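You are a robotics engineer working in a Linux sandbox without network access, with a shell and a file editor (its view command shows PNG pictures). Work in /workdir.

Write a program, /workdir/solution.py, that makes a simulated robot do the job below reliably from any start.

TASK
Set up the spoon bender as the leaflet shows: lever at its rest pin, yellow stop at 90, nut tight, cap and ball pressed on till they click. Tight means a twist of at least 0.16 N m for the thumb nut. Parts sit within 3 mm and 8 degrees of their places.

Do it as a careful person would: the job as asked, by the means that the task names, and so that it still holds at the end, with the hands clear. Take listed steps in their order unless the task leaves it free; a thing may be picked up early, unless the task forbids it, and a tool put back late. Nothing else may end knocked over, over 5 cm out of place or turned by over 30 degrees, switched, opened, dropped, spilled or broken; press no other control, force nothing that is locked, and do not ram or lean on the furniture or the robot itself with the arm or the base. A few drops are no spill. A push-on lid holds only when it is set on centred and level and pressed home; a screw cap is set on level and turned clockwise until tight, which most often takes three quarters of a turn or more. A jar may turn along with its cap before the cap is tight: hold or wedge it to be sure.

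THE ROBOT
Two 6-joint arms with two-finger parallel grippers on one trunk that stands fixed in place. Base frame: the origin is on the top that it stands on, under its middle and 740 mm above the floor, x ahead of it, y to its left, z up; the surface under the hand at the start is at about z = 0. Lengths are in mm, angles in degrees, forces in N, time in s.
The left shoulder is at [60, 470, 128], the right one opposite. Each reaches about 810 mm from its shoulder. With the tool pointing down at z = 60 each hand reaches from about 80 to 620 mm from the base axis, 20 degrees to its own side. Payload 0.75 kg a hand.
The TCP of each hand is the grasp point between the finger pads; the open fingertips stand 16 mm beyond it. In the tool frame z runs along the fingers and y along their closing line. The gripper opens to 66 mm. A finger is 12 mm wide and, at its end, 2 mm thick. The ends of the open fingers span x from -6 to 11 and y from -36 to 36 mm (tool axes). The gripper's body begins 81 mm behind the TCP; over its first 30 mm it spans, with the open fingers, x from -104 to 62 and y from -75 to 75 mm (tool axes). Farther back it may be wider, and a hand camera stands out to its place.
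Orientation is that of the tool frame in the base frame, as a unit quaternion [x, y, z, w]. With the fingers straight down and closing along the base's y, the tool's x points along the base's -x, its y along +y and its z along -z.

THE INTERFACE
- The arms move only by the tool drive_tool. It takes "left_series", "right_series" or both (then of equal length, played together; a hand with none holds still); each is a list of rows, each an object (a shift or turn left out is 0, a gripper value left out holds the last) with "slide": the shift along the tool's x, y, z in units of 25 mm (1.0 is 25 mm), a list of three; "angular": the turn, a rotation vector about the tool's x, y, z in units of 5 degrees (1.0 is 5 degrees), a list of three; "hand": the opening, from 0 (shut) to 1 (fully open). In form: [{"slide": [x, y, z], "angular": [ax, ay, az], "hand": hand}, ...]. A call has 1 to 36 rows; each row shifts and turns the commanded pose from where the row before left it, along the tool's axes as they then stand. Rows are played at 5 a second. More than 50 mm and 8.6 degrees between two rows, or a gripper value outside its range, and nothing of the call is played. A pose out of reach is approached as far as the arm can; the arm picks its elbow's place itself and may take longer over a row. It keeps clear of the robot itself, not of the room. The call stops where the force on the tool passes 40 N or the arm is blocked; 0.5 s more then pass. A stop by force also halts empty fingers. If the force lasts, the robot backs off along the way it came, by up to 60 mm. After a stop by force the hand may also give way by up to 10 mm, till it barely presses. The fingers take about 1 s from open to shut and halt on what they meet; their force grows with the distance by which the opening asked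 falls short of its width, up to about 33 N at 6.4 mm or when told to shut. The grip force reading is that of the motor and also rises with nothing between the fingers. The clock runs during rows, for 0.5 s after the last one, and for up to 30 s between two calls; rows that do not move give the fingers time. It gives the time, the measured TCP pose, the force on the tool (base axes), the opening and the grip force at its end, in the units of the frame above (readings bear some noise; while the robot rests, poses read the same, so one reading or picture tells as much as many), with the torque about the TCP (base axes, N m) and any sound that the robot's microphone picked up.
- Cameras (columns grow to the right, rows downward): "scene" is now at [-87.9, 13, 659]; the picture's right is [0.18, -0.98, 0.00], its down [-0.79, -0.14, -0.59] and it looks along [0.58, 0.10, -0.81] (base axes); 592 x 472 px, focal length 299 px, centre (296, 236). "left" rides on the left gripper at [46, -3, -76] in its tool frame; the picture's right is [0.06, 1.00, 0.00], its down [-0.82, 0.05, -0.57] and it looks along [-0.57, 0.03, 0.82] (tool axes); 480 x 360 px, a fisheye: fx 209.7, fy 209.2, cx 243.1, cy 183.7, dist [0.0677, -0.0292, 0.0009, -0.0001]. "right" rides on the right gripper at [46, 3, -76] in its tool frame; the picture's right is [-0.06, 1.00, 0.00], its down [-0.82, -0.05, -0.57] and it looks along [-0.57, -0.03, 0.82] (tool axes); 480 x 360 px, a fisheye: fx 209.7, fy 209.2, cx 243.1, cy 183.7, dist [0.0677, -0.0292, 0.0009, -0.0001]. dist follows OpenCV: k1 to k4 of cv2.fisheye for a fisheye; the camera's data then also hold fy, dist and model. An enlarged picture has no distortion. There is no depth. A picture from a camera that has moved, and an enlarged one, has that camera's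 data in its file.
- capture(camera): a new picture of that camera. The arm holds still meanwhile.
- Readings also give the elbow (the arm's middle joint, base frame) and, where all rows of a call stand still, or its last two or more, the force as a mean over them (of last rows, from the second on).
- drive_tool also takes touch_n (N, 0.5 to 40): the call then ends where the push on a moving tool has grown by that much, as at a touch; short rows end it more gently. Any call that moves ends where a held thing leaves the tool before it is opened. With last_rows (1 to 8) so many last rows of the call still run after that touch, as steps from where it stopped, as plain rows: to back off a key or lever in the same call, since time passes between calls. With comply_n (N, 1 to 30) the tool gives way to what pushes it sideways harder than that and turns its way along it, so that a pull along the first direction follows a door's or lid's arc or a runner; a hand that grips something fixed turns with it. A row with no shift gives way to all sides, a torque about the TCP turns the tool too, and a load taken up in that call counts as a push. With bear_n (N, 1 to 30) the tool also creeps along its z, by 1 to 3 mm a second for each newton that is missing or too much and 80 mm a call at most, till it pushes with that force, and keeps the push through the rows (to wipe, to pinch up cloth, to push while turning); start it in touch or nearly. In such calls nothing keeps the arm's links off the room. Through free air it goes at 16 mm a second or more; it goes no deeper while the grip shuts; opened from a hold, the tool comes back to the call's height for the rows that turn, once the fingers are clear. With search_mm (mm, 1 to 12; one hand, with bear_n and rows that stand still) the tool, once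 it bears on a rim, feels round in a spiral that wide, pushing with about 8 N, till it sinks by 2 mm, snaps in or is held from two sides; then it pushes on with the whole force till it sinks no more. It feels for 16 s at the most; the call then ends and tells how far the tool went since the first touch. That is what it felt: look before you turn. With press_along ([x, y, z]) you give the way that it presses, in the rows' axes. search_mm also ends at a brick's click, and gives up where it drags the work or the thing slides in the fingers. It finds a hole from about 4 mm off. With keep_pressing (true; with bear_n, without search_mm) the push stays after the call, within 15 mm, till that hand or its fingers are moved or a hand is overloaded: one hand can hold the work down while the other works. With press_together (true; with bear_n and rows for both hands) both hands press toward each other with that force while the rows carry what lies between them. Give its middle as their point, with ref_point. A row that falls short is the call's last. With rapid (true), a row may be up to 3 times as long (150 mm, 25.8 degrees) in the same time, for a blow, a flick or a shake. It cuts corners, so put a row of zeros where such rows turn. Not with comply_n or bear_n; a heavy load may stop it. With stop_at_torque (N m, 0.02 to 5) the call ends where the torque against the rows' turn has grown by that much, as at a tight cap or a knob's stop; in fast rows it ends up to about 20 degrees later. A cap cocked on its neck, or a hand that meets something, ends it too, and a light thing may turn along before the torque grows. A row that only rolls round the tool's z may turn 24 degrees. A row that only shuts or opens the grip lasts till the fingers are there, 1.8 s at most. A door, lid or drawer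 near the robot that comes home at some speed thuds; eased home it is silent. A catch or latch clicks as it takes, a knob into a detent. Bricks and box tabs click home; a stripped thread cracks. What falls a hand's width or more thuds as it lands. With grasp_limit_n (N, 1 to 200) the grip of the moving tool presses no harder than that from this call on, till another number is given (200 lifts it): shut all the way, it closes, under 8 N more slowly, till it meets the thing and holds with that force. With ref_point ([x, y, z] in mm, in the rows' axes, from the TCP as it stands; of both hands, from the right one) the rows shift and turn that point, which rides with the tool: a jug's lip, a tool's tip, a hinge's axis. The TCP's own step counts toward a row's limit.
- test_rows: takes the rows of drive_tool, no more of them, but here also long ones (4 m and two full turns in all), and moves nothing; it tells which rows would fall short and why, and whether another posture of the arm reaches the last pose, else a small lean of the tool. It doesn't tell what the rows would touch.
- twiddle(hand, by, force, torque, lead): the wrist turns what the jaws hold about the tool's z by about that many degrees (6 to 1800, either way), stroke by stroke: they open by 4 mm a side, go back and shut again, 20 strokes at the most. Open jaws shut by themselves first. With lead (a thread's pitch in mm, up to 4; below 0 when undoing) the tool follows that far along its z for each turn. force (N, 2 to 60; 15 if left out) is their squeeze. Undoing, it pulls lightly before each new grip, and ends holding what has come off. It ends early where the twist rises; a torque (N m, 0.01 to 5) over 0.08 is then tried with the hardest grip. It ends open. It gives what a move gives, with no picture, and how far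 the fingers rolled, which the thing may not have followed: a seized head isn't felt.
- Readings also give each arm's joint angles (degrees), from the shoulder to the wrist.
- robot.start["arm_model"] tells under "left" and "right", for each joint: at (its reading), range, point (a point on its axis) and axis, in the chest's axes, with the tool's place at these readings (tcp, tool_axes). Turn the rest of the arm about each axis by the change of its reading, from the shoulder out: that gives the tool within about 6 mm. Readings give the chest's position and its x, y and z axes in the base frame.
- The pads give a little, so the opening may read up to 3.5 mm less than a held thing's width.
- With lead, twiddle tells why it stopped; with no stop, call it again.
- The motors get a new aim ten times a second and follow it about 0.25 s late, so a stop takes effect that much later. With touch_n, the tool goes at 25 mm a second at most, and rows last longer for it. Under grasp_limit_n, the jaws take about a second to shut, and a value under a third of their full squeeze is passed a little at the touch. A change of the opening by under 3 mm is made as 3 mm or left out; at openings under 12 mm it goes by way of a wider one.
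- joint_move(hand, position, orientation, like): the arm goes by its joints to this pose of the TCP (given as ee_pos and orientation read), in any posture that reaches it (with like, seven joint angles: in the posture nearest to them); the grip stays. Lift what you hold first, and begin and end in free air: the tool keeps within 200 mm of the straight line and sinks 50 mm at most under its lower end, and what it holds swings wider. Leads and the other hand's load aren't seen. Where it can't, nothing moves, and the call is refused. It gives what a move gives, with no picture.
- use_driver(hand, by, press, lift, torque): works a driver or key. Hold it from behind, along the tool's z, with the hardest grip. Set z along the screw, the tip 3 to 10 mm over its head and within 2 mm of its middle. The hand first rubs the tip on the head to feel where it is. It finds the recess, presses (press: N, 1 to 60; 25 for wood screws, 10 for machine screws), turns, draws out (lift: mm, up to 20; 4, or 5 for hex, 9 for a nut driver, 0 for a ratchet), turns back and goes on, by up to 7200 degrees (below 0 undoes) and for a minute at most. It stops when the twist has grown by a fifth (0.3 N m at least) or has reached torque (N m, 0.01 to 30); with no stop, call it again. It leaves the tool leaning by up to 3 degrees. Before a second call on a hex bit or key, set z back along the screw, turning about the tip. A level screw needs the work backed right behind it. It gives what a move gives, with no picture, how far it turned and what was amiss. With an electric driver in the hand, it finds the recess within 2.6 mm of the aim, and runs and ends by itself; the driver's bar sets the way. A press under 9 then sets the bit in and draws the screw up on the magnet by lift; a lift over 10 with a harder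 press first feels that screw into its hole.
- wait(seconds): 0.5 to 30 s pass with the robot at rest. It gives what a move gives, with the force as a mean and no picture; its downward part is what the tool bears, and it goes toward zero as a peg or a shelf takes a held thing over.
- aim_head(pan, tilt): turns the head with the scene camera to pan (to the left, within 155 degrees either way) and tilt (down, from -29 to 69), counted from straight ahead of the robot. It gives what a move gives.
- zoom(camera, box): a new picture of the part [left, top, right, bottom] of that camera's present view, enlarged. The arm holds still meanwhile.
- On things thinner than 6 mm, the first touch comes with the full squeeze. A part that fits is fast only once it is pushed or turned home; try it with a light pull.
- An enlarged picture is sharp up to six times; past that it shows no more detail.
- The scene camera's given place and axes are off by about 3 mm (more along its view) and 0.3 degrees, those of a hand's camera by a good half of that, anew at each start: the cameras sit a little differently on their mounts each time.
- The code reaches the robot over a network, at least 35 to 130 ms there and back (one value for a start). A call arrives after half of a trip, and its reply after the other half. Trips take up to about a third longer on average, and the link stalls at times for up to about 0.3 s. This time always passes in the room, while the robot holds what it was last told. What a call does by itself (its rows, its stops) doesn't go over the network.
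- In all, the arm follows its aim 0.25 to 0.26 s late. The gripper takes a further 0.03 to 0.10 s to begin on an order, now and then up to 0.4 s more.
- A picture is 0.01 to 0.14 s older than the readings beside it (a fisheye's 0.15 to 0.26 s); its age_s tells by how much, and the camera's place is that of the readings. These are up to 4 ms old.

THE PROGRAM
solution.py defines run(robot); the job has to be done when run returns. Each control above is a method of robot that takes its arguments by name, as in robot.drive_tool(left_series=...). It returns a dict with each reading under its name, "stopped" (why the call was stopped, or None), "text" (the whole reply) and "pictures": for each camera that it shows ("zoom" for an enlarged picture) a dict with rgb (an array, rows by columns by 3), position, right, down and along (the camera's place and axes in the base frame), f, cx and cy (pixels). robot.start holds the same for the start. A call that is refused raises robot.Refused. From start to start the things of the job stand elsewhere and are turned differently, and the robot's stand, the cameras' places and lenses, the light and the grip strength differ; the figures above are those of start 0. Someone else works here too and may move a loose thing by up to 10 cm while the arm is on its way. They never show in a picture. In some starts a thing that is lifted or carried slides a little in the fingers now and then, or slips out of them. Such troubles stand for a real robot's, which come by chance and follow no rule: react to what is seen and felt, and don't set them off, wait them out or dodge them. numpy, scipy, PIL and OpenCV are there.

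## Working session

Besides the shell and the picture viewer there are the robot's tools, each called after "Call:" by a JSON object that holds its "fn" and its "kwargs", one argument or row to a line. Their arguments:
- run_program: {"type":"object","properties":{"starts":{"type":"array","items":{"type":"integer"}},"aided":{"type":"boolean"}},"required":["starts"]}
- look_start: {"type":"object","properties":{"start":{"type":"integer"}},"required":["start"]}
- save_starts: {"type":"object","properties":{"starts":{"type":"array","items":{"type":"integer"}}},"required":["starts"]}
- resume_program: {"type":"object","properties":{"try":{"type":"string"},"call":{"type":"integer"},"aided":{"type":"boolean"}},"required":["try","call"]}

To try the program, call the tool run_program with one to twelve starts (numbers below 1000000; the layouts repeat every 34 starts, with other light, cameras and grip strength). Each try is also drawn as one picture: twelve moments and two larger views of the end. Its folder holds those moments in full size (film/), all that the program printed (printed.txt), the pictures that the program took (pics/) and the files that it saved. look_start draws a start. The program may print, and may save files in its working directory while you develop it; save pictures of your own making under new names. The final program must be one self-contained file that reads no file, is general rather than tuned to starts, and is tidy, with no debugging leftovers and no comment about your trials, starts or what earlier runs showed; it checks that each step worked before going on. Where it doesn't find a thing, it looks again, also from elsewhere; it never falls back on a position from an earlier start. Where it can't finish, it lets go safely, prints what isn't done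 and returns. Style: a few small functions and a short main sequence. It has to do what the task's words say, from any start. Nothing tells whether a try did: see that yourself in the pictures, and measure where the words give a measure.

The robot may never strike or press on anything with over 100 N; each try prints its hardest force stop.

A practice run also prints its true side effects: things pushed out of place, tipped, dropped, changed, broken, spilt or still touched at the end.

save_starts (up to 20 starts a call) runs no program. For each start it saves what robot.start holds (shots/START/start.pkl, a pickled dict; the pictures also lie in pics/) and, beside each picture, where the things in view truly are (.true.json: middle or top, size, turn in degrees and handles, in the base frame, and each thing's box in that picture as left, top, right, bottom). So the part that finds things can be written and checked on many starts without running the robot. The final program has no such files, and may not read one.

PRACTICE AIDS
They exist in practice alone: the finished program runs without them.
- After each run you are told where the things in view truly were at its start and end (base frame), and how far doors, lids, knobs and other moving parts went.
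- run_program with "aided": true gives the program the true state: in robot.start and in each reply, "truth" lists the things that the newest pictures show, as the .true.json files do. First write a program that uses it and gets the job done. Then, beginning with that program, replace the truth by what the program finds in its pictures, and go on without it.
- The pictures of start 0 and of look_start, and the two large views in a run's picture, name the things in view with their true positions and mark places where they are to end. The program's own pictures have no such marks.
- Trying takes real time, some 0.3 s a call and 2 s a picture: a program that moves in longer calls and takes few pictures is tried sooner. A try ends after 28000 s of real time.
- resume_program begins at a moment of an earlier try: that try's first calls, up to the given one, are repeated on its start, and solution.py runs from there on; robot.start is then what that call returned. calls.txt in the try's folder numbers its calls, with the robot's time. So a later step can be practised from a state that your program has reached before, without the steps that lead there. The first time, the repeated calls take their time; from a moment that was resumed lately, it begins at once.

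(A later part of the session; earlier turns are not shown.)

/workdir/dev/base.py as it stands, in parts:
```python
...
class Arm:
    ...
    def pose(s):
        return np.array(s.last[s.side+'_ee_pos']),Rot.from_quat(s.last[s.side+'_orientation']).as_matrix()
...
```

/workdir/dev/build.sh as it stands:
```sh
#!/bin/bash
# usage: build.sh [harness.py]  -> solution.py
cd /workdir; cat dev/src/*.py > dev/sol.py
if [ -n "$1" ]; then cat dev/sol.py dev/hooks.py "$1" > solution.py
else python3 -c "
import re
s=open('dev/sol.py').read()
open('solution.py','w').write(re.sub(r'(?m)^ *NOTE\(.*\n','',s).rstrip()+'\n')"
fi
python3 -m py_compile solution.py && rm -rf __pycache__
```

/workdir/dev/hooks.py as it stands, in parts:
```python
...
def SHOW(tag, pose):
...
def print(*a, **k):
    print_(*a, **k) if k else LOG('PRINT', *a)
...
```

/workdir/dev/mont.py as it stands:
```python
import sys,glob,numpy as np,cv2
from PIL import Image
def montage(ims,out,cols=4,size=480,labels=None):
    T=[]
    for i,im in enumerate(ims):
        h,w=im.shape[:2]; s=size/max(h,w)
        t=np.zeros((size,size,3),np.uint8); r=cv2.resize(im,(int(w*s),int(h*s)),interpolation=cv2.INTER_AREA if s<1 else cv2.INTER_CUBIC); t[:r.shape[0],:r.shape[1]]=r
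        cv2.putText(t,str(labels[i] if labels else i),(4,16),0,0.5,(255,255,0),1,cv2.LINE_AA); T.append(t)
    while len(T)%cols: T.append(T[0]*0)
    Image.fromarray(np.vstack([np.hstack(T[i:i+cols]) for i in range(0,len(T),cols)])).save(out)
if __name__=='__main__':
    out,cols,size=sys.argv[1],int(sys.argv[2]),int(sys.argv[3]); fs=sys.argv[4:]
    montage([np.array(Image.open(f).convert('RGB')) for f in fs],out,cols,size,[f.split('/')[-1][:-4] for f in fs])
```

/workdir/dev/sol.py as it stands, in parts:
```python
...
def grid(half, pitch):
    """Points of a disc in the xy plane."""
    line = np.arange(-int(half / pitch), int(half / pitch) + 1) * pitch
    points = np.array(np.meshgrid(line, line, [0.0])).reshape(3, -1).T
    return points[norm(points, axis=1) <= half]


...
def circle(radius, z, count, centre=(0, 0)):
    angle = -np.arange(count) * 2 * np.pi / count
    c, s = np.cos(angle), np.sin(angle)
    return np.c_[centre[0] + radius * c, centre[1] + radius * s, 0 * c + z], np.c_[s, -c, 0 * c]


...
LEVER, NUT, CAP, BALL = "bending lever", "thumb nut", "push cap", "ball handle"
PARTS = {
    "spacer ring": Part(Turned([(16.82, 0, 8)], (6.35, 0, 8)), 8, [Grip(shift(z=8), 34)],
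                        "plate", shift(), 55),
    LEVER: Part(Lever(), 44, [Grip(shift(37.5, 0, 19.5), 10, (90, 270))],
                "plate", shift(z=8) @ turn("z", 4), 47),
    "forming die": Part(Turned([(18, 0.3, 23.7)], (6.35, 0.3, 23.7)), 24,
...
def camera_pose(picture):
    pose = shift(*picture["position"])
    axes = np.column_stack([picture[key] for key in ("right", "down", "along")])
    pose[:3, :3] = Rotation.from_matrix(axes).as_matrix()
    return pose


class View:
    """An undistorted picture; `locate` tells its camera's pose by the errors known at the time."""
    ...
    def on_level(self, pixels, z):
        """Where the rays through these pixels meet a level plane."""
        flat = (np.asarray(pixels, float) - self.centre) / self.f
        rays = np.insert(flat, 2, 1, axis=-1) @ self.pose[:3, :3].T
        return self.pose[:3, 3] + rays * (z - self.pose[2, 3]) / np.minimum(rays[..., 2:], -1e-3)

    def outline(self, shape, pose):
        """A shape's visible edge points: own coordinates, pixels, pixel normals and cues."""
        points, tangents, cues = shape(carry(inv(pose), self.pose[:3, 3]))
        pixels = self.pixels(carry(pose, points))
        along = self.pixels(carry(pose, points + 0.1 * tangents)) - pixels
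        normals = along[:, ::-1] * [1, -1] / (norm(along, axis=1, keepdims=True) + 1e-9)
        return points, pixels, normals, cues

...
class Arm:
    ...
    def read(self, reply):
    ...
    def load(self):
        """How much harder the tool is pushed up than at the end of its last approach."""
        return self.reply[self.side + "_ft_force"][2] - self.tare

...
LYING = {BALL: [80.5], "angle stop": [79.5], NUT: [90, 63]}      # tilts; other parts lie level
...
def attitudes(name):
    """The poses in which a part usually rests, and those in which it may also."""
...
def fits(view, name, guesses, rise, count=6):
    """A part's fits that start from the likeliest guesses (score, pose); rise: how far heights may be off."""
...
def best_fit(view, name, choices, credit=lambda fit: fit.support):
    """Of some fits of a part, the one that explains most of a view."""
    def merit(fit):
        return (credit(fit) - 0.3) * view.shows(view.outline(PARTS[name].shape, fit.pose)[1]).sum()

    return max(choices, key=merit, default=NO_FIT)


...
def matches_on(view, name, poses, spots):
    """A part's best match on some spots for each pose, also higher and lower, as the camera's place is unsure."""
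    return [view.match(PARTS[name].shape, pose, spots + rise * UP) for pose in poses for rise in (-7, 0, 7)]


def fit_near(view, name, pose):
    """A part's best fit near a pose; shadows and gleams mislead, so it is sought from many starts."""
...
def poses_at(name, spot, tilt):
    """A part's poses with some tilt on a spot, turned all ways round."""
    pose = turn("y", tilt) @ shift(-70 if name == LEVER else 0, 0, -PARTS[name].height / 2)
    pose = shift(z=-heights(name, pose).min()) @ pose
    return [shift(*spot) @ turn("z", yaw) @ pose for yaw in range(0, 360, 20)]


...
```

```bash
cd /workdir && cat runs/040_start30/printed.txt; echo ---; cat runs/040_start28/printed.txt; ls runs/040_start30 ; ls runs/040_start30/pics | sed -n 1,400p | tr '\n' ' ' | cut -c1-3000; cd runs/040_start30/pics; python3 /workdir/dev/mont.py /workdir/view/m.png 3 480 513_zoom.png 516_zoom.png 533_zoom.png 599_zoom.png 603_zoom.png 660_zoom.png
```

```text
the lever is not at its rest pin
the grip missed the push cap
the fingers met something beside the push cap
the push cap is not where it was seen
the lever is not at its rest pin
The spoon bender is set up.
---
the part slipped out of the fingers
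the thumb nut is not fast on its seat
The spoon bender is set up.
calls.txt
film
film.png
pics
printed.txt
solution.py
000_left.json 000_left.png 000_right.json 000_right.png 000_scene.json 000_scene.png 005_scene.json 005_scene.png 006_zoom.json 006_zoom.png 008_zoom.json 008_zoom.png 012_zoom.json 012_zoom.png 015_zoom.json 015_zoom.png 017_zoom.json 017_zoom.png 020_zoom.json 020_zoom.png 022_zoom.json 022_zoom.png 026_zoom.json 026_zoom.png 030_zoom.json 030_zoom.png 032_zoom.json 032_zoom.png 035_zoom.json 035_zoom.png 037_scene.json 037_scene.png 038_zoom.json 038_zoom.png 039_zoom.json 039_zoom.png 040_zoom.json 040_zoom.png 041_zoom.json 041_zoom.png 042_zoom.json 042_zoom.png 043_zoom.json 043_zoom.png 048_zoom.json 048_zoom.png 065_zoom.json 065_zoom.png 070_zoom.json 070_zoom.png 071_zoom.json 071_zoom.png 072_zoom.json 072_zoom.png 099_zoom.json 099_zoom.png 100_zoom.json 100_zoom.png 1012_zoom.json 1012_zoom.png 1013_zoom.json 1013_zoom.png 1033_zoom.json 1033_zoom.png 1034_zoom.json 1034_zoom.png 1056_zoom.json 1056_zoom.png 1057_zoom.json 1057_zoom.png 106_zoom.json 106_zoom.png 1077_zoom.json 1077_zoom.png 1078_zoom.json 1078_zoom.png 1106_zoom.json 1106_zoom.png 1107_zoom.json 1107_zoom.png 1132_zoom.json 1132_zoom.png 1133_zoom.json 1133_zoom.png 1138_zoom.json 1138_zoom.png 1152_zoom.json 1152_zoom.png 1157_zoom.json 1157_zoom.png 1174_zoom.json 1174_zoom.png 1188_zoom.json 1188_zoom.png 1191_zoom.json 1191_zoom.png 1192_zoom.json 1192_zoom.png 1193_zoom.json 1193_zoom.png 1208_zoom.json 1208_zoom.png 1209_zoom.json 1209_zoom.png 1214_zoom.json 1214_zoom.png 1231_zoom.json 1231_zoom.png 1235_zoom.json 1235_zoom.png 123_zoom.json 123_zoom.png 1252_zoom.json 1252_zoom.png 1268_zoom.json 1268_zoom.png 1271_zoom.json 1271_zoom.png 1272_zoom.json 1272_zoom.png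 1273_zoom.json 1273_zoom.png 128_zoom.json 128_zoom.png 1290_zoom.json 1290_zoom.png 1291_zoom.json 1291_zoom.png 1297_zoom.json 1297_zoom.png 1298_zoom.json 1298_zoom.png 129_zoom.json 129_zoom.png 130_zoom.json 130_zoom.png 153_zoom.json 153_zoom.png 154_zoom.json 154_zoom.png 160_zoom.json 160_zoom.png 161_zoom.json 161_zoom.png 184_zoom.json 184_zoom.png 185_zoom.json 185_zoom.png 206_zoom.json 206_zoom.png 207_zoom.json 207_zoom.png 230_zoom.json 230_zoom.png 231_zoom.json 231_zoom.png 256_zoom.json 256_zoom.png 257_zoom.json 257_zoom.png 294_zoom.json 294_zoom.png 295_zoom.json 295_zoom.png 298_scene.json 298_scene.png 299_zoom.json 299_zoom.png 300_zoom.json 300_zoom.png 301_zoom.json 301_zoom.png 302_zoom.json 302_zoom.png 303_zoom.json 303_zoom.png 304_zoom.json 304_zoom.png 305_scene.json 305_scene.png 306_zoom.json 306_zoom.png 307_zoom.json 307_zoom.png 308_zoom.json 308_zoom.png 309_zoom.json 309_zoom.png 310_zoom.json 310_zoom.png 311_zoom.json 311_zoom.png 313_zoom.json 313_zoom.png 315_zoom.json 315_zoom.png 317_zoom.json 317_zoom.png 320_zoom.json 320_zoom.png 322_zoom.json 322_zoom.png 324_zoom.json 324_zoom.png 327_zoom.json 327_zoom.png 330_zoom.json 330_zoom.png 332_zoom.json 332_zoom.png 334_zoom.json 334_zoom.png 336_zoom.json 336_zoom.png 339_zoom.json 339_zoom.png 344_Traceback (most recent call last):
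  File "/workdir/dev/mont.py", line 13, in <module>
    montage([np.array(Image.open(f).convert('RGB')) for f in fs],out,cols,size,[f.split('/')[-1][:-4] for f in fs])
                      ~~~~~~~~~~^^^
    fp = builtins.open(filename, "rb")
FileNotFoundError: [Errno 2] No such file or directory: '513_zoom.png'
```

View /workdir/view/m.png

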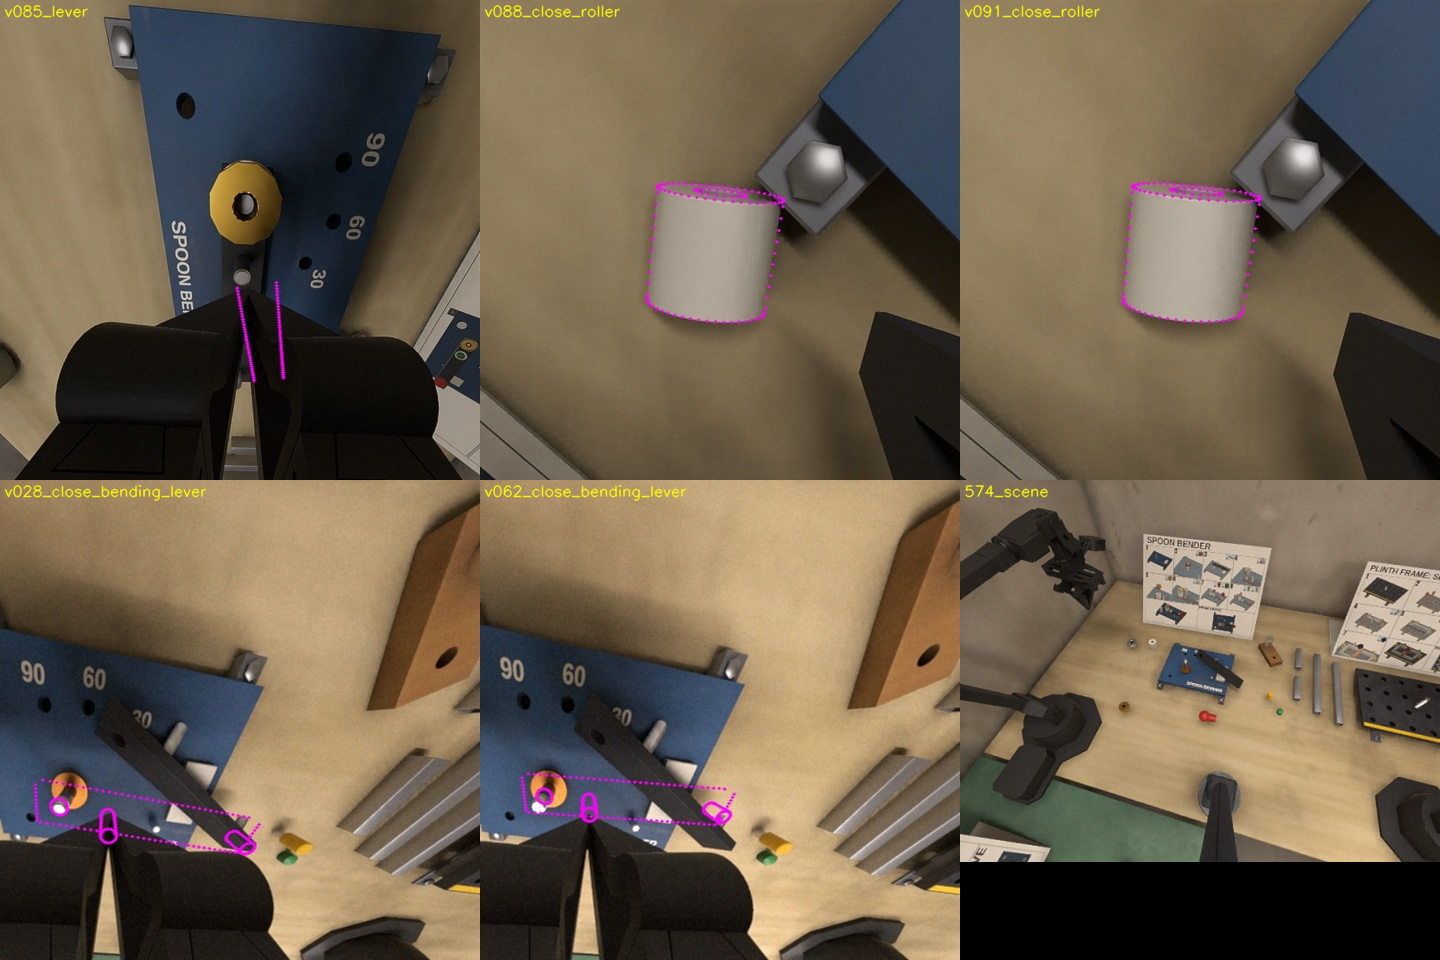

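```bash
cd /workdir && ls runs/040_start30/pics | grep png | sort -n | awk -F_ '$1>480 && $1<1000{printf "%s ", $0}'; echo; ls runs/040_start28/pics | grep png | sort -n | awk -F_ '$1>150 && $1<520{printf "%s ", $0}'; echo; sed -n 1,5p runs/040_start30/calls.txt | cut -c1-200
```

```text
485_zoom.png 486_zoom.png 490_zoom.png 491_zoom.png 497_zoom.png 511_zoom.png 516_zoom.png 517_zoom.png 518_zoom.png 537_zoom.png 538_zoom.png 544_zoom.png 559_zoom.png 562_zoom.png 579_zoom.png 599_zoom.png 600_zoom.png 603_scene.png 604_zoom.png 605_zoom.png 606_zoom.png 607_zoom.png 608_zoom.png 609_zoom.png 610_scene.png 611_zoom.png 612_zoom.png 613_zoom.png 614_zoom.png 615_zoom.png 616_zoom.png 618_zoom.png 620_zoom.png 622_zoom.png 624_zoom.png 626_zoom.png 628_zoom.png 631_zoom.png 633_zoom.png 636_zoom.png 638_zoom.png 640_zoom.png 642_zoom.png 647_zoom.png 652_zoom.png 667_scene.png 668_zoom.png 669_zoom.png 670_zoom.png 671_zoom.png 672_zoom.png 673_zoom.png 674_scene.png 675_zoom.png 676_zoom.png 677_zoom.png 678_zoom.png 679_zoom.png 680_zoom.png 682_zoom.png 684_zoom.png 686_zoom.png 688_zoom.png 690_zoom.png 692_zoom.png 695_zoom.png 697_zoom.png 699_zoom.png 702_zoom.png 704_zoom.png 706_zoom.png 710_zoom.png 716_zoom.png 717_zoom.png 720_scene.png 721_zoom.png 722_zoom.png 723_zoom.png 724_zoom.png 725_zoom.png 726_zoom.png 727_scene.png 728_zoom.png 729_zoom.png 730_zoom.png 731_zoom.png 732_zoom.png 733_zoom.png 735_zoom.png 737_zoom.png 739_zoom.png 741_zoom.png 743_zoom.png 745_zoom.png 748_zoom.png 750_zoom.png 752_zoom.png 754_zoom.png 757_zoom.png 759_zoom.png 763_zoom.png 777_zoom.png 782_zoom.png 799_zoom.png 817_zoom.png 820_zoom.png 837_zoom.png 850_zoom.png 854_zoom.png 855_zoom.png 856_zoom.png 869_zoom.png 870_zoom.png 884_zoom.png 885_zoom.png 891_zoom.png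 906_zoom.png 911_zoom.png 927_zoom.png 943_zoom.png 948_zoom.png 949_zoom.png 950_zoom.png 964_zoom.png 965_zoom.png 979_zoom.png 980_zoom.png 984_zoom.png 985_zoom.png 
164_zoom.png 168_zoom.png 169_zoom.png 170_zoom.png 194_zoom.png 195_zoom.png 202_zoom.png 203_zoom.png 224_zoom.png 225_zoom.png 229_zoom.png 244_zoom.png 248_zoom.png 249_zoom.png 250_zoom.png 269_zoom.png 270_zoom.png 277_zoom.png 292_zoom.png 295_zoom.png 296_zoom.png 297_zoom.png 372_zoom.png 373_zoom.png 379_zoom.png 380_zoom.png 384_zoom.png 412_zoom.png 413_zoom.png 418_zoom.png 419_zoom.png 423_zoom.png 440_zoom.png 444_zoom.png 445_zoom.png 446_zoom.png 464_zoom.png 465_zoom.png 471_zoom.png 485_zoom.png 489_zoom.png 490_zoom.png 491_zoom.png 505_zoom.png 506_zoom.png 
1 2.2 s drive_tool
2 6.2 s drive_tool
3 7.5 s aim_head
4 7.6 s capture
5 7.7 s zoom
```

```bash
cd /workdir/runs/040_start30/pics; python3 /workdir/dev/mont.py /workdir/view/m.png 4 400 544_zoom.png 559_zoom.png 562_zoom.png 579_zoom.png 599_zoom.png 600_zoom.png 603_scene.png 647_zoom.png 652_zoom.png 667_scene.png 710_zoom.png 763_zoom.png; cd ../../040_start28/pics;  python3 /workdir/dev/mont.py /workdir/view/m2.png 4 400 277_zoom.png 292_zoom.png 295_zoom.png 296_zoom.png 297_zoom.png 372_zoom.png 373_zoom.png 379_zoom.png 380_zoom.png 384_zoom.png 412_zoom.png 413_zoom.png
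```

```text
(no output)
```

View /workdir/view/m.png

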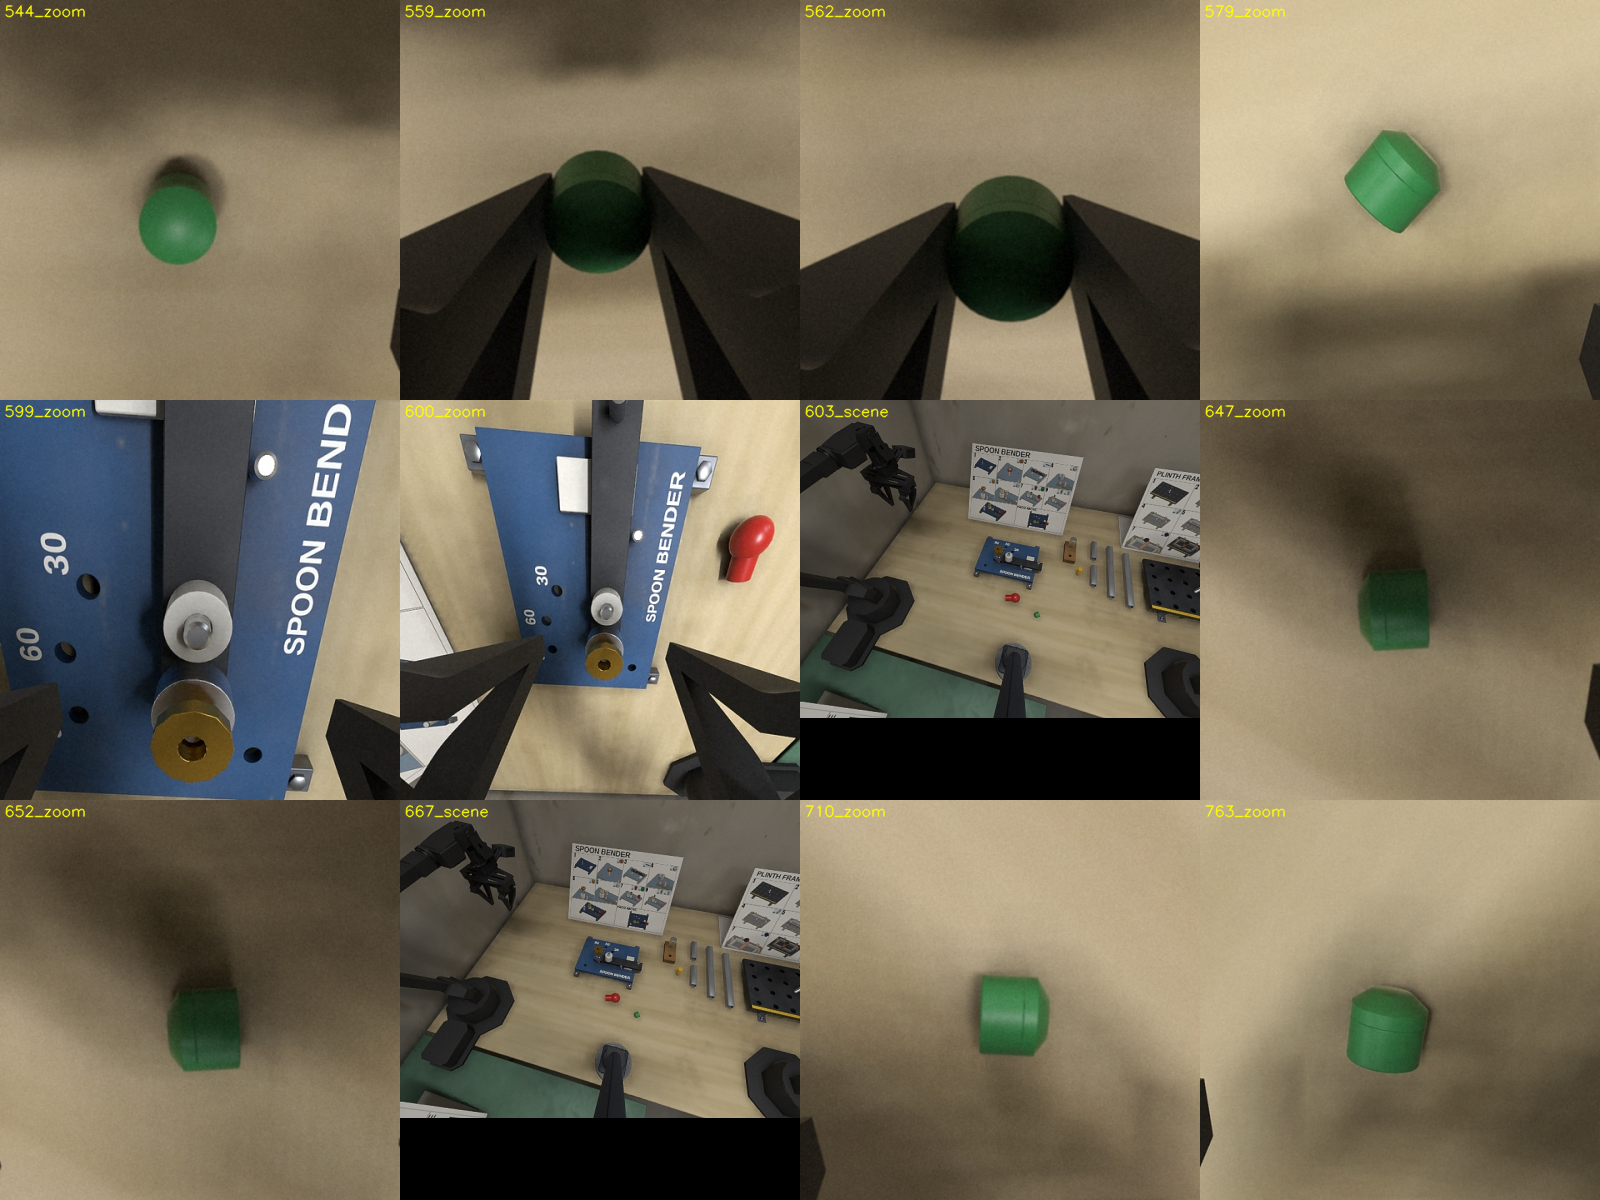

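View /workdir/view/m2.png

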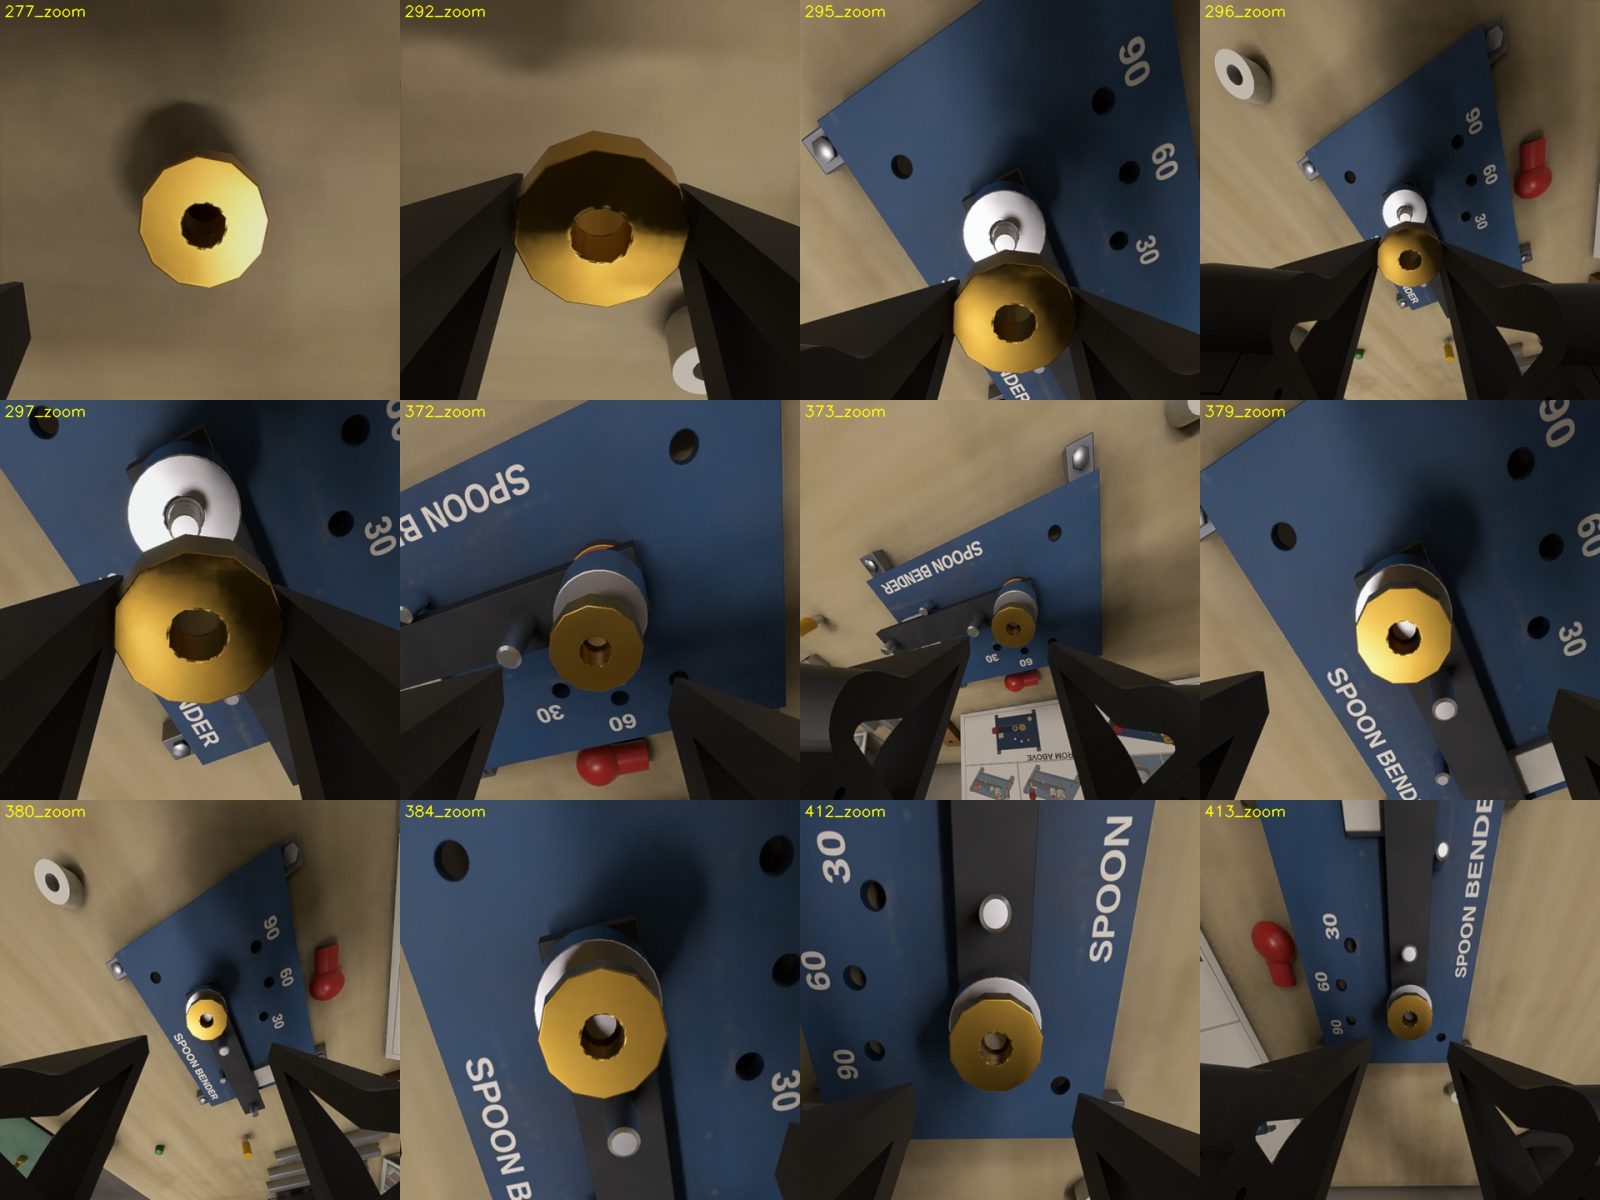

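```bash
cd /workdir && cat dev/lying.py; echo ------; cat dev/hooks.py; echo ------; cat dev/none.py; echo -----; cat dev/drops.py; cat runs/040_start30/pics/579_zoom.json
```

```text
def PACK(v):
    p = dict(v.picture); p['rgb'] = cv2.imencode('.png', np.clip(p['rgb'], 0, 255).astype(np.uint8))[1]
    return dict(picture=p, pose=v.pose, depth=v.depth, clear=np.packbits(v.clear))
def centre(robot, b, name):
    robot.capture(camera='scene'); r = robot.capture(camera='scene'); t = r['truth']['things'] if isinstance(r['truth'], dict) else r['truth']
    return next((np.array(x['centre'], float) for x in t if x['name'] == name), None)
def run(robot):
    robot = Counting(robot); b = Bench(robot); calibrate(b); find_furniture(b); survey(b); rng = np.random.default_rng(int(abs(b.errors[0]) * 1e5))
    for k, name in enumerate(['tall stop', 'tall stop', 'forming die', 'roller', 'tall stop']):
        try:
            back_off(b)
            if name not in b.poses: survey(b)
            if name not in b.poses: LOG('not found', name); continue
            spots = grid(230, 10) + [260, 40, 10]; spots = spots[spots[:, 0] > 130]
            room = np.minimum(b.gaps(spots, name), np.sort(norm(spots[:, None] - b.clutter[::3], axis=2), axis=1)[:, 3])
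            spots = spots[room > min(55, room.max() - 5)]
            for _ in range(12):
                spot = spots[rng.integers(len(spots))] * [1, 1, 0]; goals = poses_at(name, spot, 90)
                plan = cheapest(b, name, b.poses[name], b.arms.values(), [goals[i] for i in rng.choice(18, 3)])
                if plan: break
            if not plan: LOG('no plan', name); continue
            try: hover(b, name, plan)
            except Trouble: b.poses[name] = b.mistakes[name].pop()
            set_down(b, name, plan, take(b, name, plan))
            back_off(b); c = centre(robot, b, name); goal = b.poses[name]
            if c is None: LOG('unseen', name); continue
            true = shift(*c - carry(goal, PARTS[name].height / 2 * UP)) @ goal
            LOG('laid', name, goal[:3, 3], goal[:3, 2], true[:3, 3] - goal[:3, 3])
            if abs(c[2] - carry(goal, PARTS[name].height / 2 * UP)[2]) > 4: b.poses.pop(name); continue
            b.poses[name] = true
            views = [mosaic(b)]
            for side, bearings in (("left", (-10, -35, -60)), ("right", (20, 45, 65))):
                arm = b.arms[side]
                for bearing, roll in itertools.product(bearings, (-90, 90)):
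                    arm.swing(np.array([bearing, 5, 85, 0, 90, roll])); views.append(arm.look())
                park(arm)
            opts = [(arm, h, w) for h, w, c in holds(name, true) if c < 50 for arm in b.arms.values() if reaches(arm, true @ h)]
            close = []
            for i in rng.permutation(len(opts))[:14]:
                arm, h, w = opts[i]
                if len(close) >= 4 or tightness(b, arm, true @ h, w + SPARE, name) == np.inf: continue
                park(b.arms["right" if arm.side == "left" else "left"]); arm.jaws(66); come_down(arm, true @ h)
                close.append(arm.look(*framing(name, true))); draw_in(arm)
            SAVE(b, name)
            pickle.dump(dict(name=name, true=true, goal=goal, state=robot.n, views=[PACK(v) for v in views], close=[PACK(v) for v in close]), open('lying_%d.pkl' % k, 'wb'))
        except (Trouble, robot.Refused) as e: LOG('trouble', name, e); b.poses.pop(name, None)
        except Exception: LOG(traceback.format_exc()[-700:])
    back_off(b)
------

import pickle, time, traceback
np.set_printoptions(suppress=True, linewidth=200, precision=2)
np.random.seed(0)
_log = open('log.txt', 'w')
def LOG(*a):
    print(*a, file=_log); _log.flush()
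NOTE = LOG
_vi = View.__init__; _count = [0]; _last = {}
def _vinit(self, picture, *a):
    _vi(self, picture, *a); self.picture = picture; _count[0] += 1; self.k = _count[0]
View.__init__ = _vinit
_refine = refine; _fits = []
def refine(views, shape, *a, **k):
    f = _refine(views, shape, *a, **k); _fits.append((views, shape, f)); del _fits[:-260]; return f
def SHOW(tag, pose):
    for views, shape, f in _fits[::-1]:
        if np.allclose(f.pose, pose):
            for v in views:
                im = np.clip(v.picture['rgb'], 0, 255).astype(np.uint8).copy()
                for p in v.outline(shape, pose)[1]:
                    if abs(p).max() < 3000: cv2.circle(im, tuple(int(c) for c in np.round(p * 16)), 16, (255, 0, 255), -1, cv2.LINE_AA, 4)
                cv2.imwrite('v%03d_%s.jpg' % (v.k, tag.replace(' ', '_')), im[..., ::-1])
                pickle.dump(dict(picture=v.picture, pose=v.pose, fit=pose), open('v%03d.pkl' % v.k, 'wb'))
            return 'v%d sup %.2f' % (views[0].k, f.support)
    return '?'
def wrap(fn):
    def deco(g):
        old = globals()[fn]; globals()[fn] = lambda *a, **k: g(old, *a, **k)
    return deco
@wrap('look_closely')
def _(old, bench, arm, name, *a):
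    g = bench.poses[name]; r = old(bench, arm, name, *a); LOG('  moved', bench.poses[name][:3, 3] - g[:3, 3], step_between(g, bench.poses[name])[3:], '' if r else 'REPLAN'); return r
@wrap('held_pose')
def _(old, arm, name, guess):
    try: h = old(arm, name, guess)
    except Trouble:
        if _fits: LOG('  held?', SHOW('lost_' + name, _fits[-1][2].pose), arm.width)
        raise
    LOG('  held', SHOW('held_' + name, arm.tool @ h), h[:3, 3], step_between(guess, h), 'w', arm.width); return h
@wrap('survey')
def _(old, bench):
    old(bench); names = bench.loose; LOG('survey', {k.split()[-1] if k != 'angle stop' else 'angle': (*p[:3, 3].round().astype(int).tolist(), round(lean(p[:3, 2]))) for k, p in bench.poses.items() if k in names}, len(bench.clutter))
@wrap('calibrate')
def _(old, b):
    old(b); LOG('cal', b.errors[:12], b.errors[12:24], b.errors[24:], b.plate[:2, 3], heading(b.plate[:2, 0]))
def truths(robot, cam='scene'):
    r = robot.capture(camera=cam)
    return [] if 'truth' not in r else r['truth']['things'] if isinstance(r['truth'], dict) else r['truth']
print_ = print
def print(*a, **k):
    print_(*a, **k) if k else LOG('PRINT', *a)
@wrap('mount')
def _(old, b, name, attempt):
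    LOG('==', name, attempt, 't', b.arms['left'].reply['time_s']); old(b, name, attempt)
@wrap('take')
def _(old, b, name, plan):
    LOG(' take', plan.arm.side, 'w', plan.width, 'slant %.0f' % lean(-plan.hold[:3, 2]), 'tilt %.0f' % lean(-(b.poses[name] @ plan.hold)[:3, 2]), 'to', plan.goal[:3, 3], round(lean(plan.goal[:3, 2]))); return old(b, name, plan)
class Counting:
    def __init__(self, robot): self._r, self.n, self.start, self.Refused = robot, 0, robot.start, robot.Refused
    def __getattr__(self, k):
        f = getattr(self._r, k)
        def g(**a):
            self.n += 1; r = f(**a)
            extra = {k[:60]: str(v)[:70] for k, v in r.items() if k == 'heard' or any(w in k for w in ('leant', 'out of reach', 'stopped in', 'touch'))}
            if extra: LOG('   #', self.n, extra)
            return r
        return g
def SAVE(b, tag):
    arms = {s: {k: v for k, v in vars(a).items() if k not in ('robot', 'reply')} for s, a in b.arms.items()}
    own = {k: v for k, v in vars(b).items() if k in ('head_error', 'plate', 'first_plate', 'errors', 'poses', 'clutter', 'loose')}
    own['solids'] = [(p, s.low, s.high) for p, s in b.solids[3:]]
    pickle.dump((own, arms), open('state_%d.pkl' % b.robot.n, 'wb')); LOG('state', b.robot.n, tag)
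def LOAD(robot, f):
    own, arms = pickle.load(open(f, 'rb')); b = Bench.__new__(Bench); vars(b).update(own); b.robot = robot; b.arms = {}; b.margin = 1; b.strayed = set(); b.mistakes = {n: [] for n in PARTS}
    b.solids = list(ROBOT_SOLIDS) + [(p, Box(lo, hi)) for p, lo, hi in own['solids']]
    for s, d in arms.items():
        a = b.arms[s] = Arm.__new__(Arm); vars(a).update(d); a.robot = robot; a.reply = robot.start; a.tare = 0; a.way_up = None
    return b
@wrap('mount')
def _(old, b, name, attempt):
    SAVE(b, name); old(b, name, attempt)
@wrap('run')
def _(old, robot):
    try:
        old(Counting(robot))
        if 'truth' in robot.start: JUDGE(robot)
    except Exception: LOG(traceback.format_exc()[-900:]); print_('FAILED')

def JUDGE(robot):
    robot.capture(camera='scene'); r = robot.zoom(camera='scene', box=[220, 150, 420, 310])
    t = truths(robot); pickle.dump(t, open('truth_end.pkl', 'wb'))
_drives = []
_drive = Arm.drive
def _dr(self, rows, aim, **o):
    r = _drive(self, rows, aim, **o)
    _drives.append(dict(n=getattr(self.robot, 'n', 0), side=self.side, aim=self.aim.copy(), q=self.q.copy(), off=self.offsets.copy(), F=self.reply[self.side + '_ft_force'], T=self.reply[self.side + '_ft_torque'], w=self.width, stop=r, o=o, rows=len(rows), heard=self.reply.get('heard')))
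    if len(_drives) % 10 == 0: pickle.dump(_drives, open('drives.pkl', 'wb'))
    return r
Arm.drive = _dr
------

-----
_dropped=set(); _rng=np.random.default_rng(int(abs(time.time()))%1000)
@wrap('take')
def _(old,b,name,plan):
    if name in _dropped: return old(b,name,plan)
    _dropped.add(name); arm=plan.arm; how=_rng.integers(3)
    held=grasp(b,name,plan); arm.clicked=False; arm.slide(HOVER*UP,pace=15)
    if how==1: arm.swing(arm.way_up[1])
    if how==2: draw_in(arm); arm.swing(*route(arm,plan.goal@plan.hold)[:2]); arm.way_up=None
    LOG('PRINT INJECT',how,arm.tool[:3,3].round())
    arm.jaws(arm.width+4); arm.jaws(0); raise Trouble('injected drop')
@wrap('scout')
def _(old,b,name):
    old(b,name); p=b.poses.get(name); LOG('PRINT scout',None if p is None else (p[:3,3].round(),round(lean(p[:3,2]))))
{"position": [123.2, -39.2, 156.7], "right": [0.2242, 0.9744, 0.0181], "down": [0.7938, -0.1934, 0.5766], "along": [0.5652, -0.1149, -0.8169], "f": 731.9, "cx": 223.5, "cy": 513.8, "age_s": 0.196}
```

```bash
cd /workdir && cat > dev/capfit.py <<'EOF'
import sys, json, numpy as np, cv2
from PIL import Image
exec(open(sys.argv[1] if len(sys.argv) > 1 else 'dev/sol.py').read()); NOTE = lambda *a: None; SHOW = lambda *a: None
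np.set_printoptions(suppress=True, precision=2)
exec(open('dev/mont.py').read().split("if __name__")[0]) if 0 else None
out = []
for n in (544, 579, 647, 652, 710, 763, 799, 837):
    f = f'runs/040_start30/pics/{n}_zoom'
    p = json.load(open(f + '.json')); p['rgb'] = np.array(Image.open(f + '.png').convert('RGB'))
    v = View(p, lambda: camera_pose(p), 140)
    r, g, b = np.moveaxis(v.rgb, 2, 0); m = np.argwhere(g > 1.4 * r + 3)
    if not len(m): continue
    spot = v.on_level(m.mean(0)[::-1], 9) * [1, 1, 0]
    spots = grid(24, 0.9) + spot
    res = []
    for poses in attitudes(CAP):
        fs = list(fits(v, CAP, matches_on(v, CAP, poses, spots), 3))
        fit = best_fit(v, CAP, fs); near = fit_near(v, CAP, fit.pose)
        res.append((fit, near))
    print(n, [(round(f.support, 2), round(g.support, 2), f.pose[:3, 2], g.pose[:3, 3]) for f, g in res])
    im = p['rgb'].copy()
    for (f, g), c in zip(res, [(255, 255, 0), (255, 0, 255)]):
        for q in v.outline(PARTS[CAP].shape, g.pose)[1]: cv2.circle(im, tuple(int(x) for x in np.round(q * 16)), 14, c, -1, cv2.LINE_AA, 4)
    c = m.mean(0).astype(int); im = im[max(c[0] - 90, 0):c[0] + 90, max(c[1] - 90, 0):c[1] + 90]
    out.append(cv2.resize(im, (400, 400), interpolation=cv2.INTER_CUBIC))
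while len(out) % 4: out.append(out[0] * 0)
Image.fromarray(np.vstack([np.hstack(out[i:i + 4]) for i in range(0, len(out), 4)])).save('view/m.png')
EOF
cat dev/src/*.py > dev/sol.py; python3 dev/capfit.py
```

```text
544 [(np.float64(0.38), np.float64(0.81), array([-0.,  0.,  1.]), array([ 248.13, -160.33,   -2.92])), (np.float64(0.64), np.float64(0.69), array([-0., -0., -1.]), array([ 248.07, -160.32,    9.86]))]
579 [(np.float64(0.32), np.float64(0.4), array([-0.,  0.,  1.]), array([159.13, -40.09,   3.56])), (np.float64(0.25), np.float64(0.3), array([-0.,  0., -1.]), array([156.56, -42.04,  20.09]))]
647 [(np.float64(0.5), np.float64(0.51), array([0., 0., 1.]), array([165.47, -36.71,   1.06])), (np.float64(0.45), np.float64(0.47), array([ 0.,  0., -1.]), array([160.6 , -43.38,  12.22]))]
652 [(np.float64(0.45), np.float64(0.45), array([ 0., -0.,  1.]), array([161.48, -42.61,   1.63])), (np.float64(0.45), np.float64(0.47), array([ 0.,  0., -1.]), array([161.05, -43.83,   1.11]))]
710 [(np.float64(0.35), np.float64(0.41), array([-0.,  0.,  1.]), array([160.02, -42.  ,  -0.56])), (np.float64(0.36), np.float64(0.41), array([0.67, 0.74, 0.  ]), array([163.25, -41.84,  -3.28]))]
763 [(np.float64(0.46), np.float64(0.51), array([ 0., -0.,  1.]), array([162.26, -38.15,   4.43])), (np.float64(0.65), np.float64(0.68), array([ 0.56, -0.83, -0.  ]), array([159.27, -33.81,  10.46]))]
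799 [(np.float64(0.51), np.float64(0.57), array([0., 0., 1.]), array([216.15, -34.96,  15.17])), (np.float64(0.58), np.float64(0.61), array([-0.79,  0.61, -0.  ]), array([215.81, -35.11,  -0.43]))]
837 [(np.float64(0.87), np.float64(0.89), array([-0., -0.,  1.]), array([213.03, -27.93,   3.39])), (np.float64(0.67), np.float64(0.7), array([ 0.,  0., -1.]), array([213.02, -27.9 ,  16.44]))]
```

View /workdir/view/m.png

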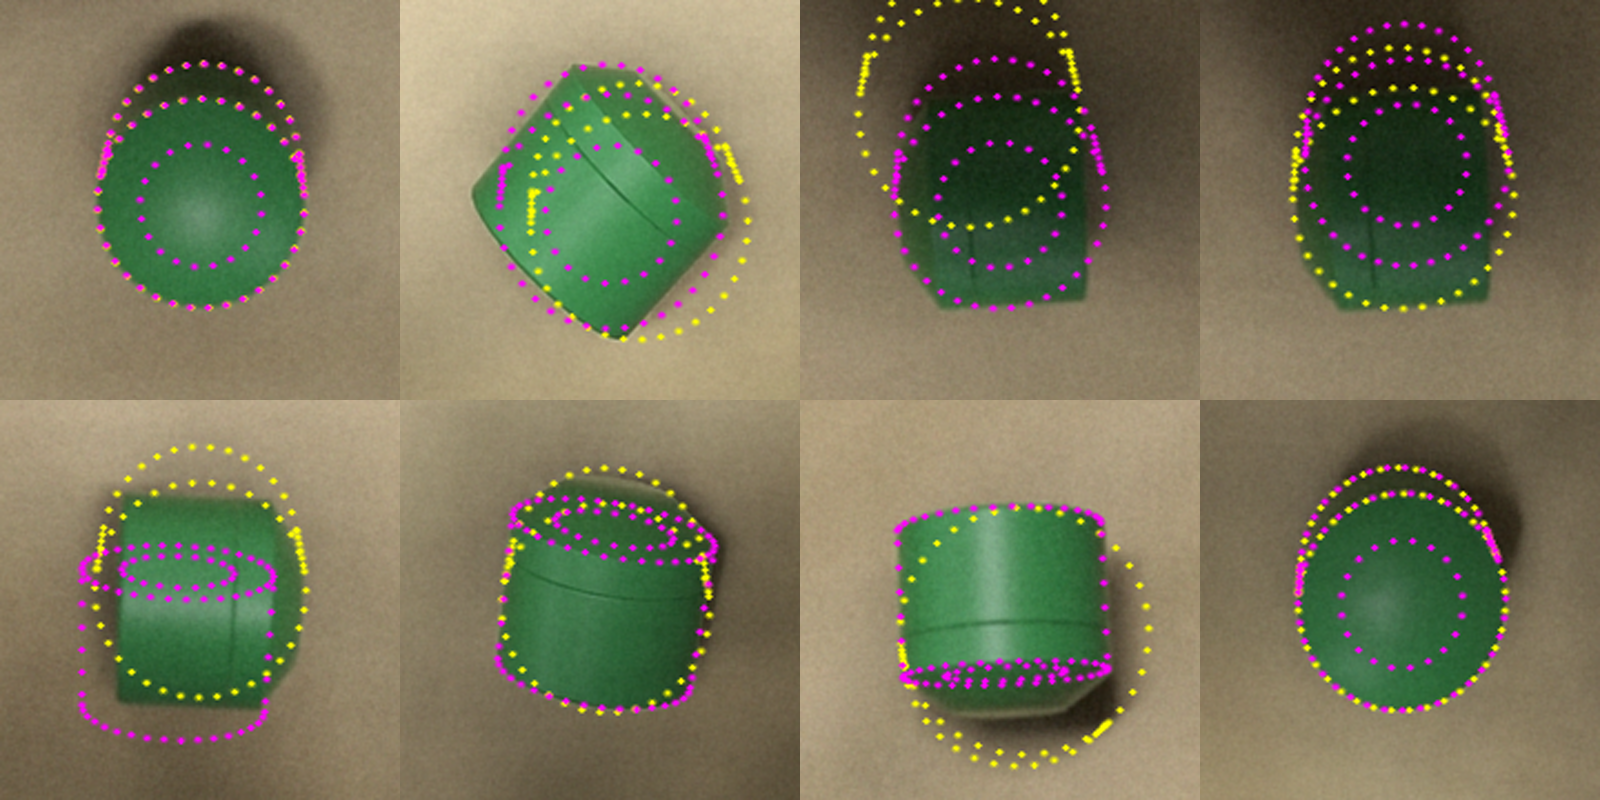

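```bash
cd /workdir
sed -e "s/\['tall stop', 'tall stop', 'forming die', 'roller', 'tall stop'\]/['push cap', 'thumb nut', 'push cap', 'spacer ring', 'push cap', 'angle stop']/" -e "s/hover(b, name, plan)/hover(b, name, plan, True)/" dev/lying.py > dev/lying2.py
python3 - <<'EOF'
s=open('/workdir/dev/lying2.py').read()
a=s.index('            for side, bearings'); b=s.index('            opts =')
s=s[:a]+s[b:]
s=s.replace('len(close) >= 4','len(close) >= 6').replace('[:14]','[:20]').replace("goals = poses_at(name, spot, 90)","goals = poses_at(name, spot, LYING.get(name, [90])[0])")
open('/workdir/dev/lying2.py','w').write(s)
EOF
cat dev/ly.py; dev/build.sh dev/lying2.py
```

```text
import sys; sys.path.insert(0,'/workdir/dev')
from surv import *
np.set_printoptions(suppress=True,precision=2,linewidth=200)
def UNPACK(d):
    p=dict(d['picture']); p['rgb']=cv2.imdecode(p['rgb'],1); v=View(p,lambda:d['pose'],d['depth'])
    v.clear=np.unpackbits(d['clear'])[:v.clear.size].reshape(v.clear.shape).astype(bool); return v
def cases(pat='036_*'):
    for f in sorted(glob.glob('/workdir/runs/%s/lying_*.pkl'%pat)):
        try: d=pickle.load(open(f,'rb'))
        except Exception: continue
        d['tag']=f.split('/')[-2][4:]+'/'+f[-5]; d['dir']=f.rsplit('/',1)[0]; yield d
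def miss(name,pose,true):
    h=PARTS[name].height/2*UP; c=pose[:3,2]@true[:3,2]
    return norm(carry(pose,h)-carry(true,h)), np.degrees(np.arccos(np.clip(abs(c) if name in('roller','forming die') else c,-1,1)))
```

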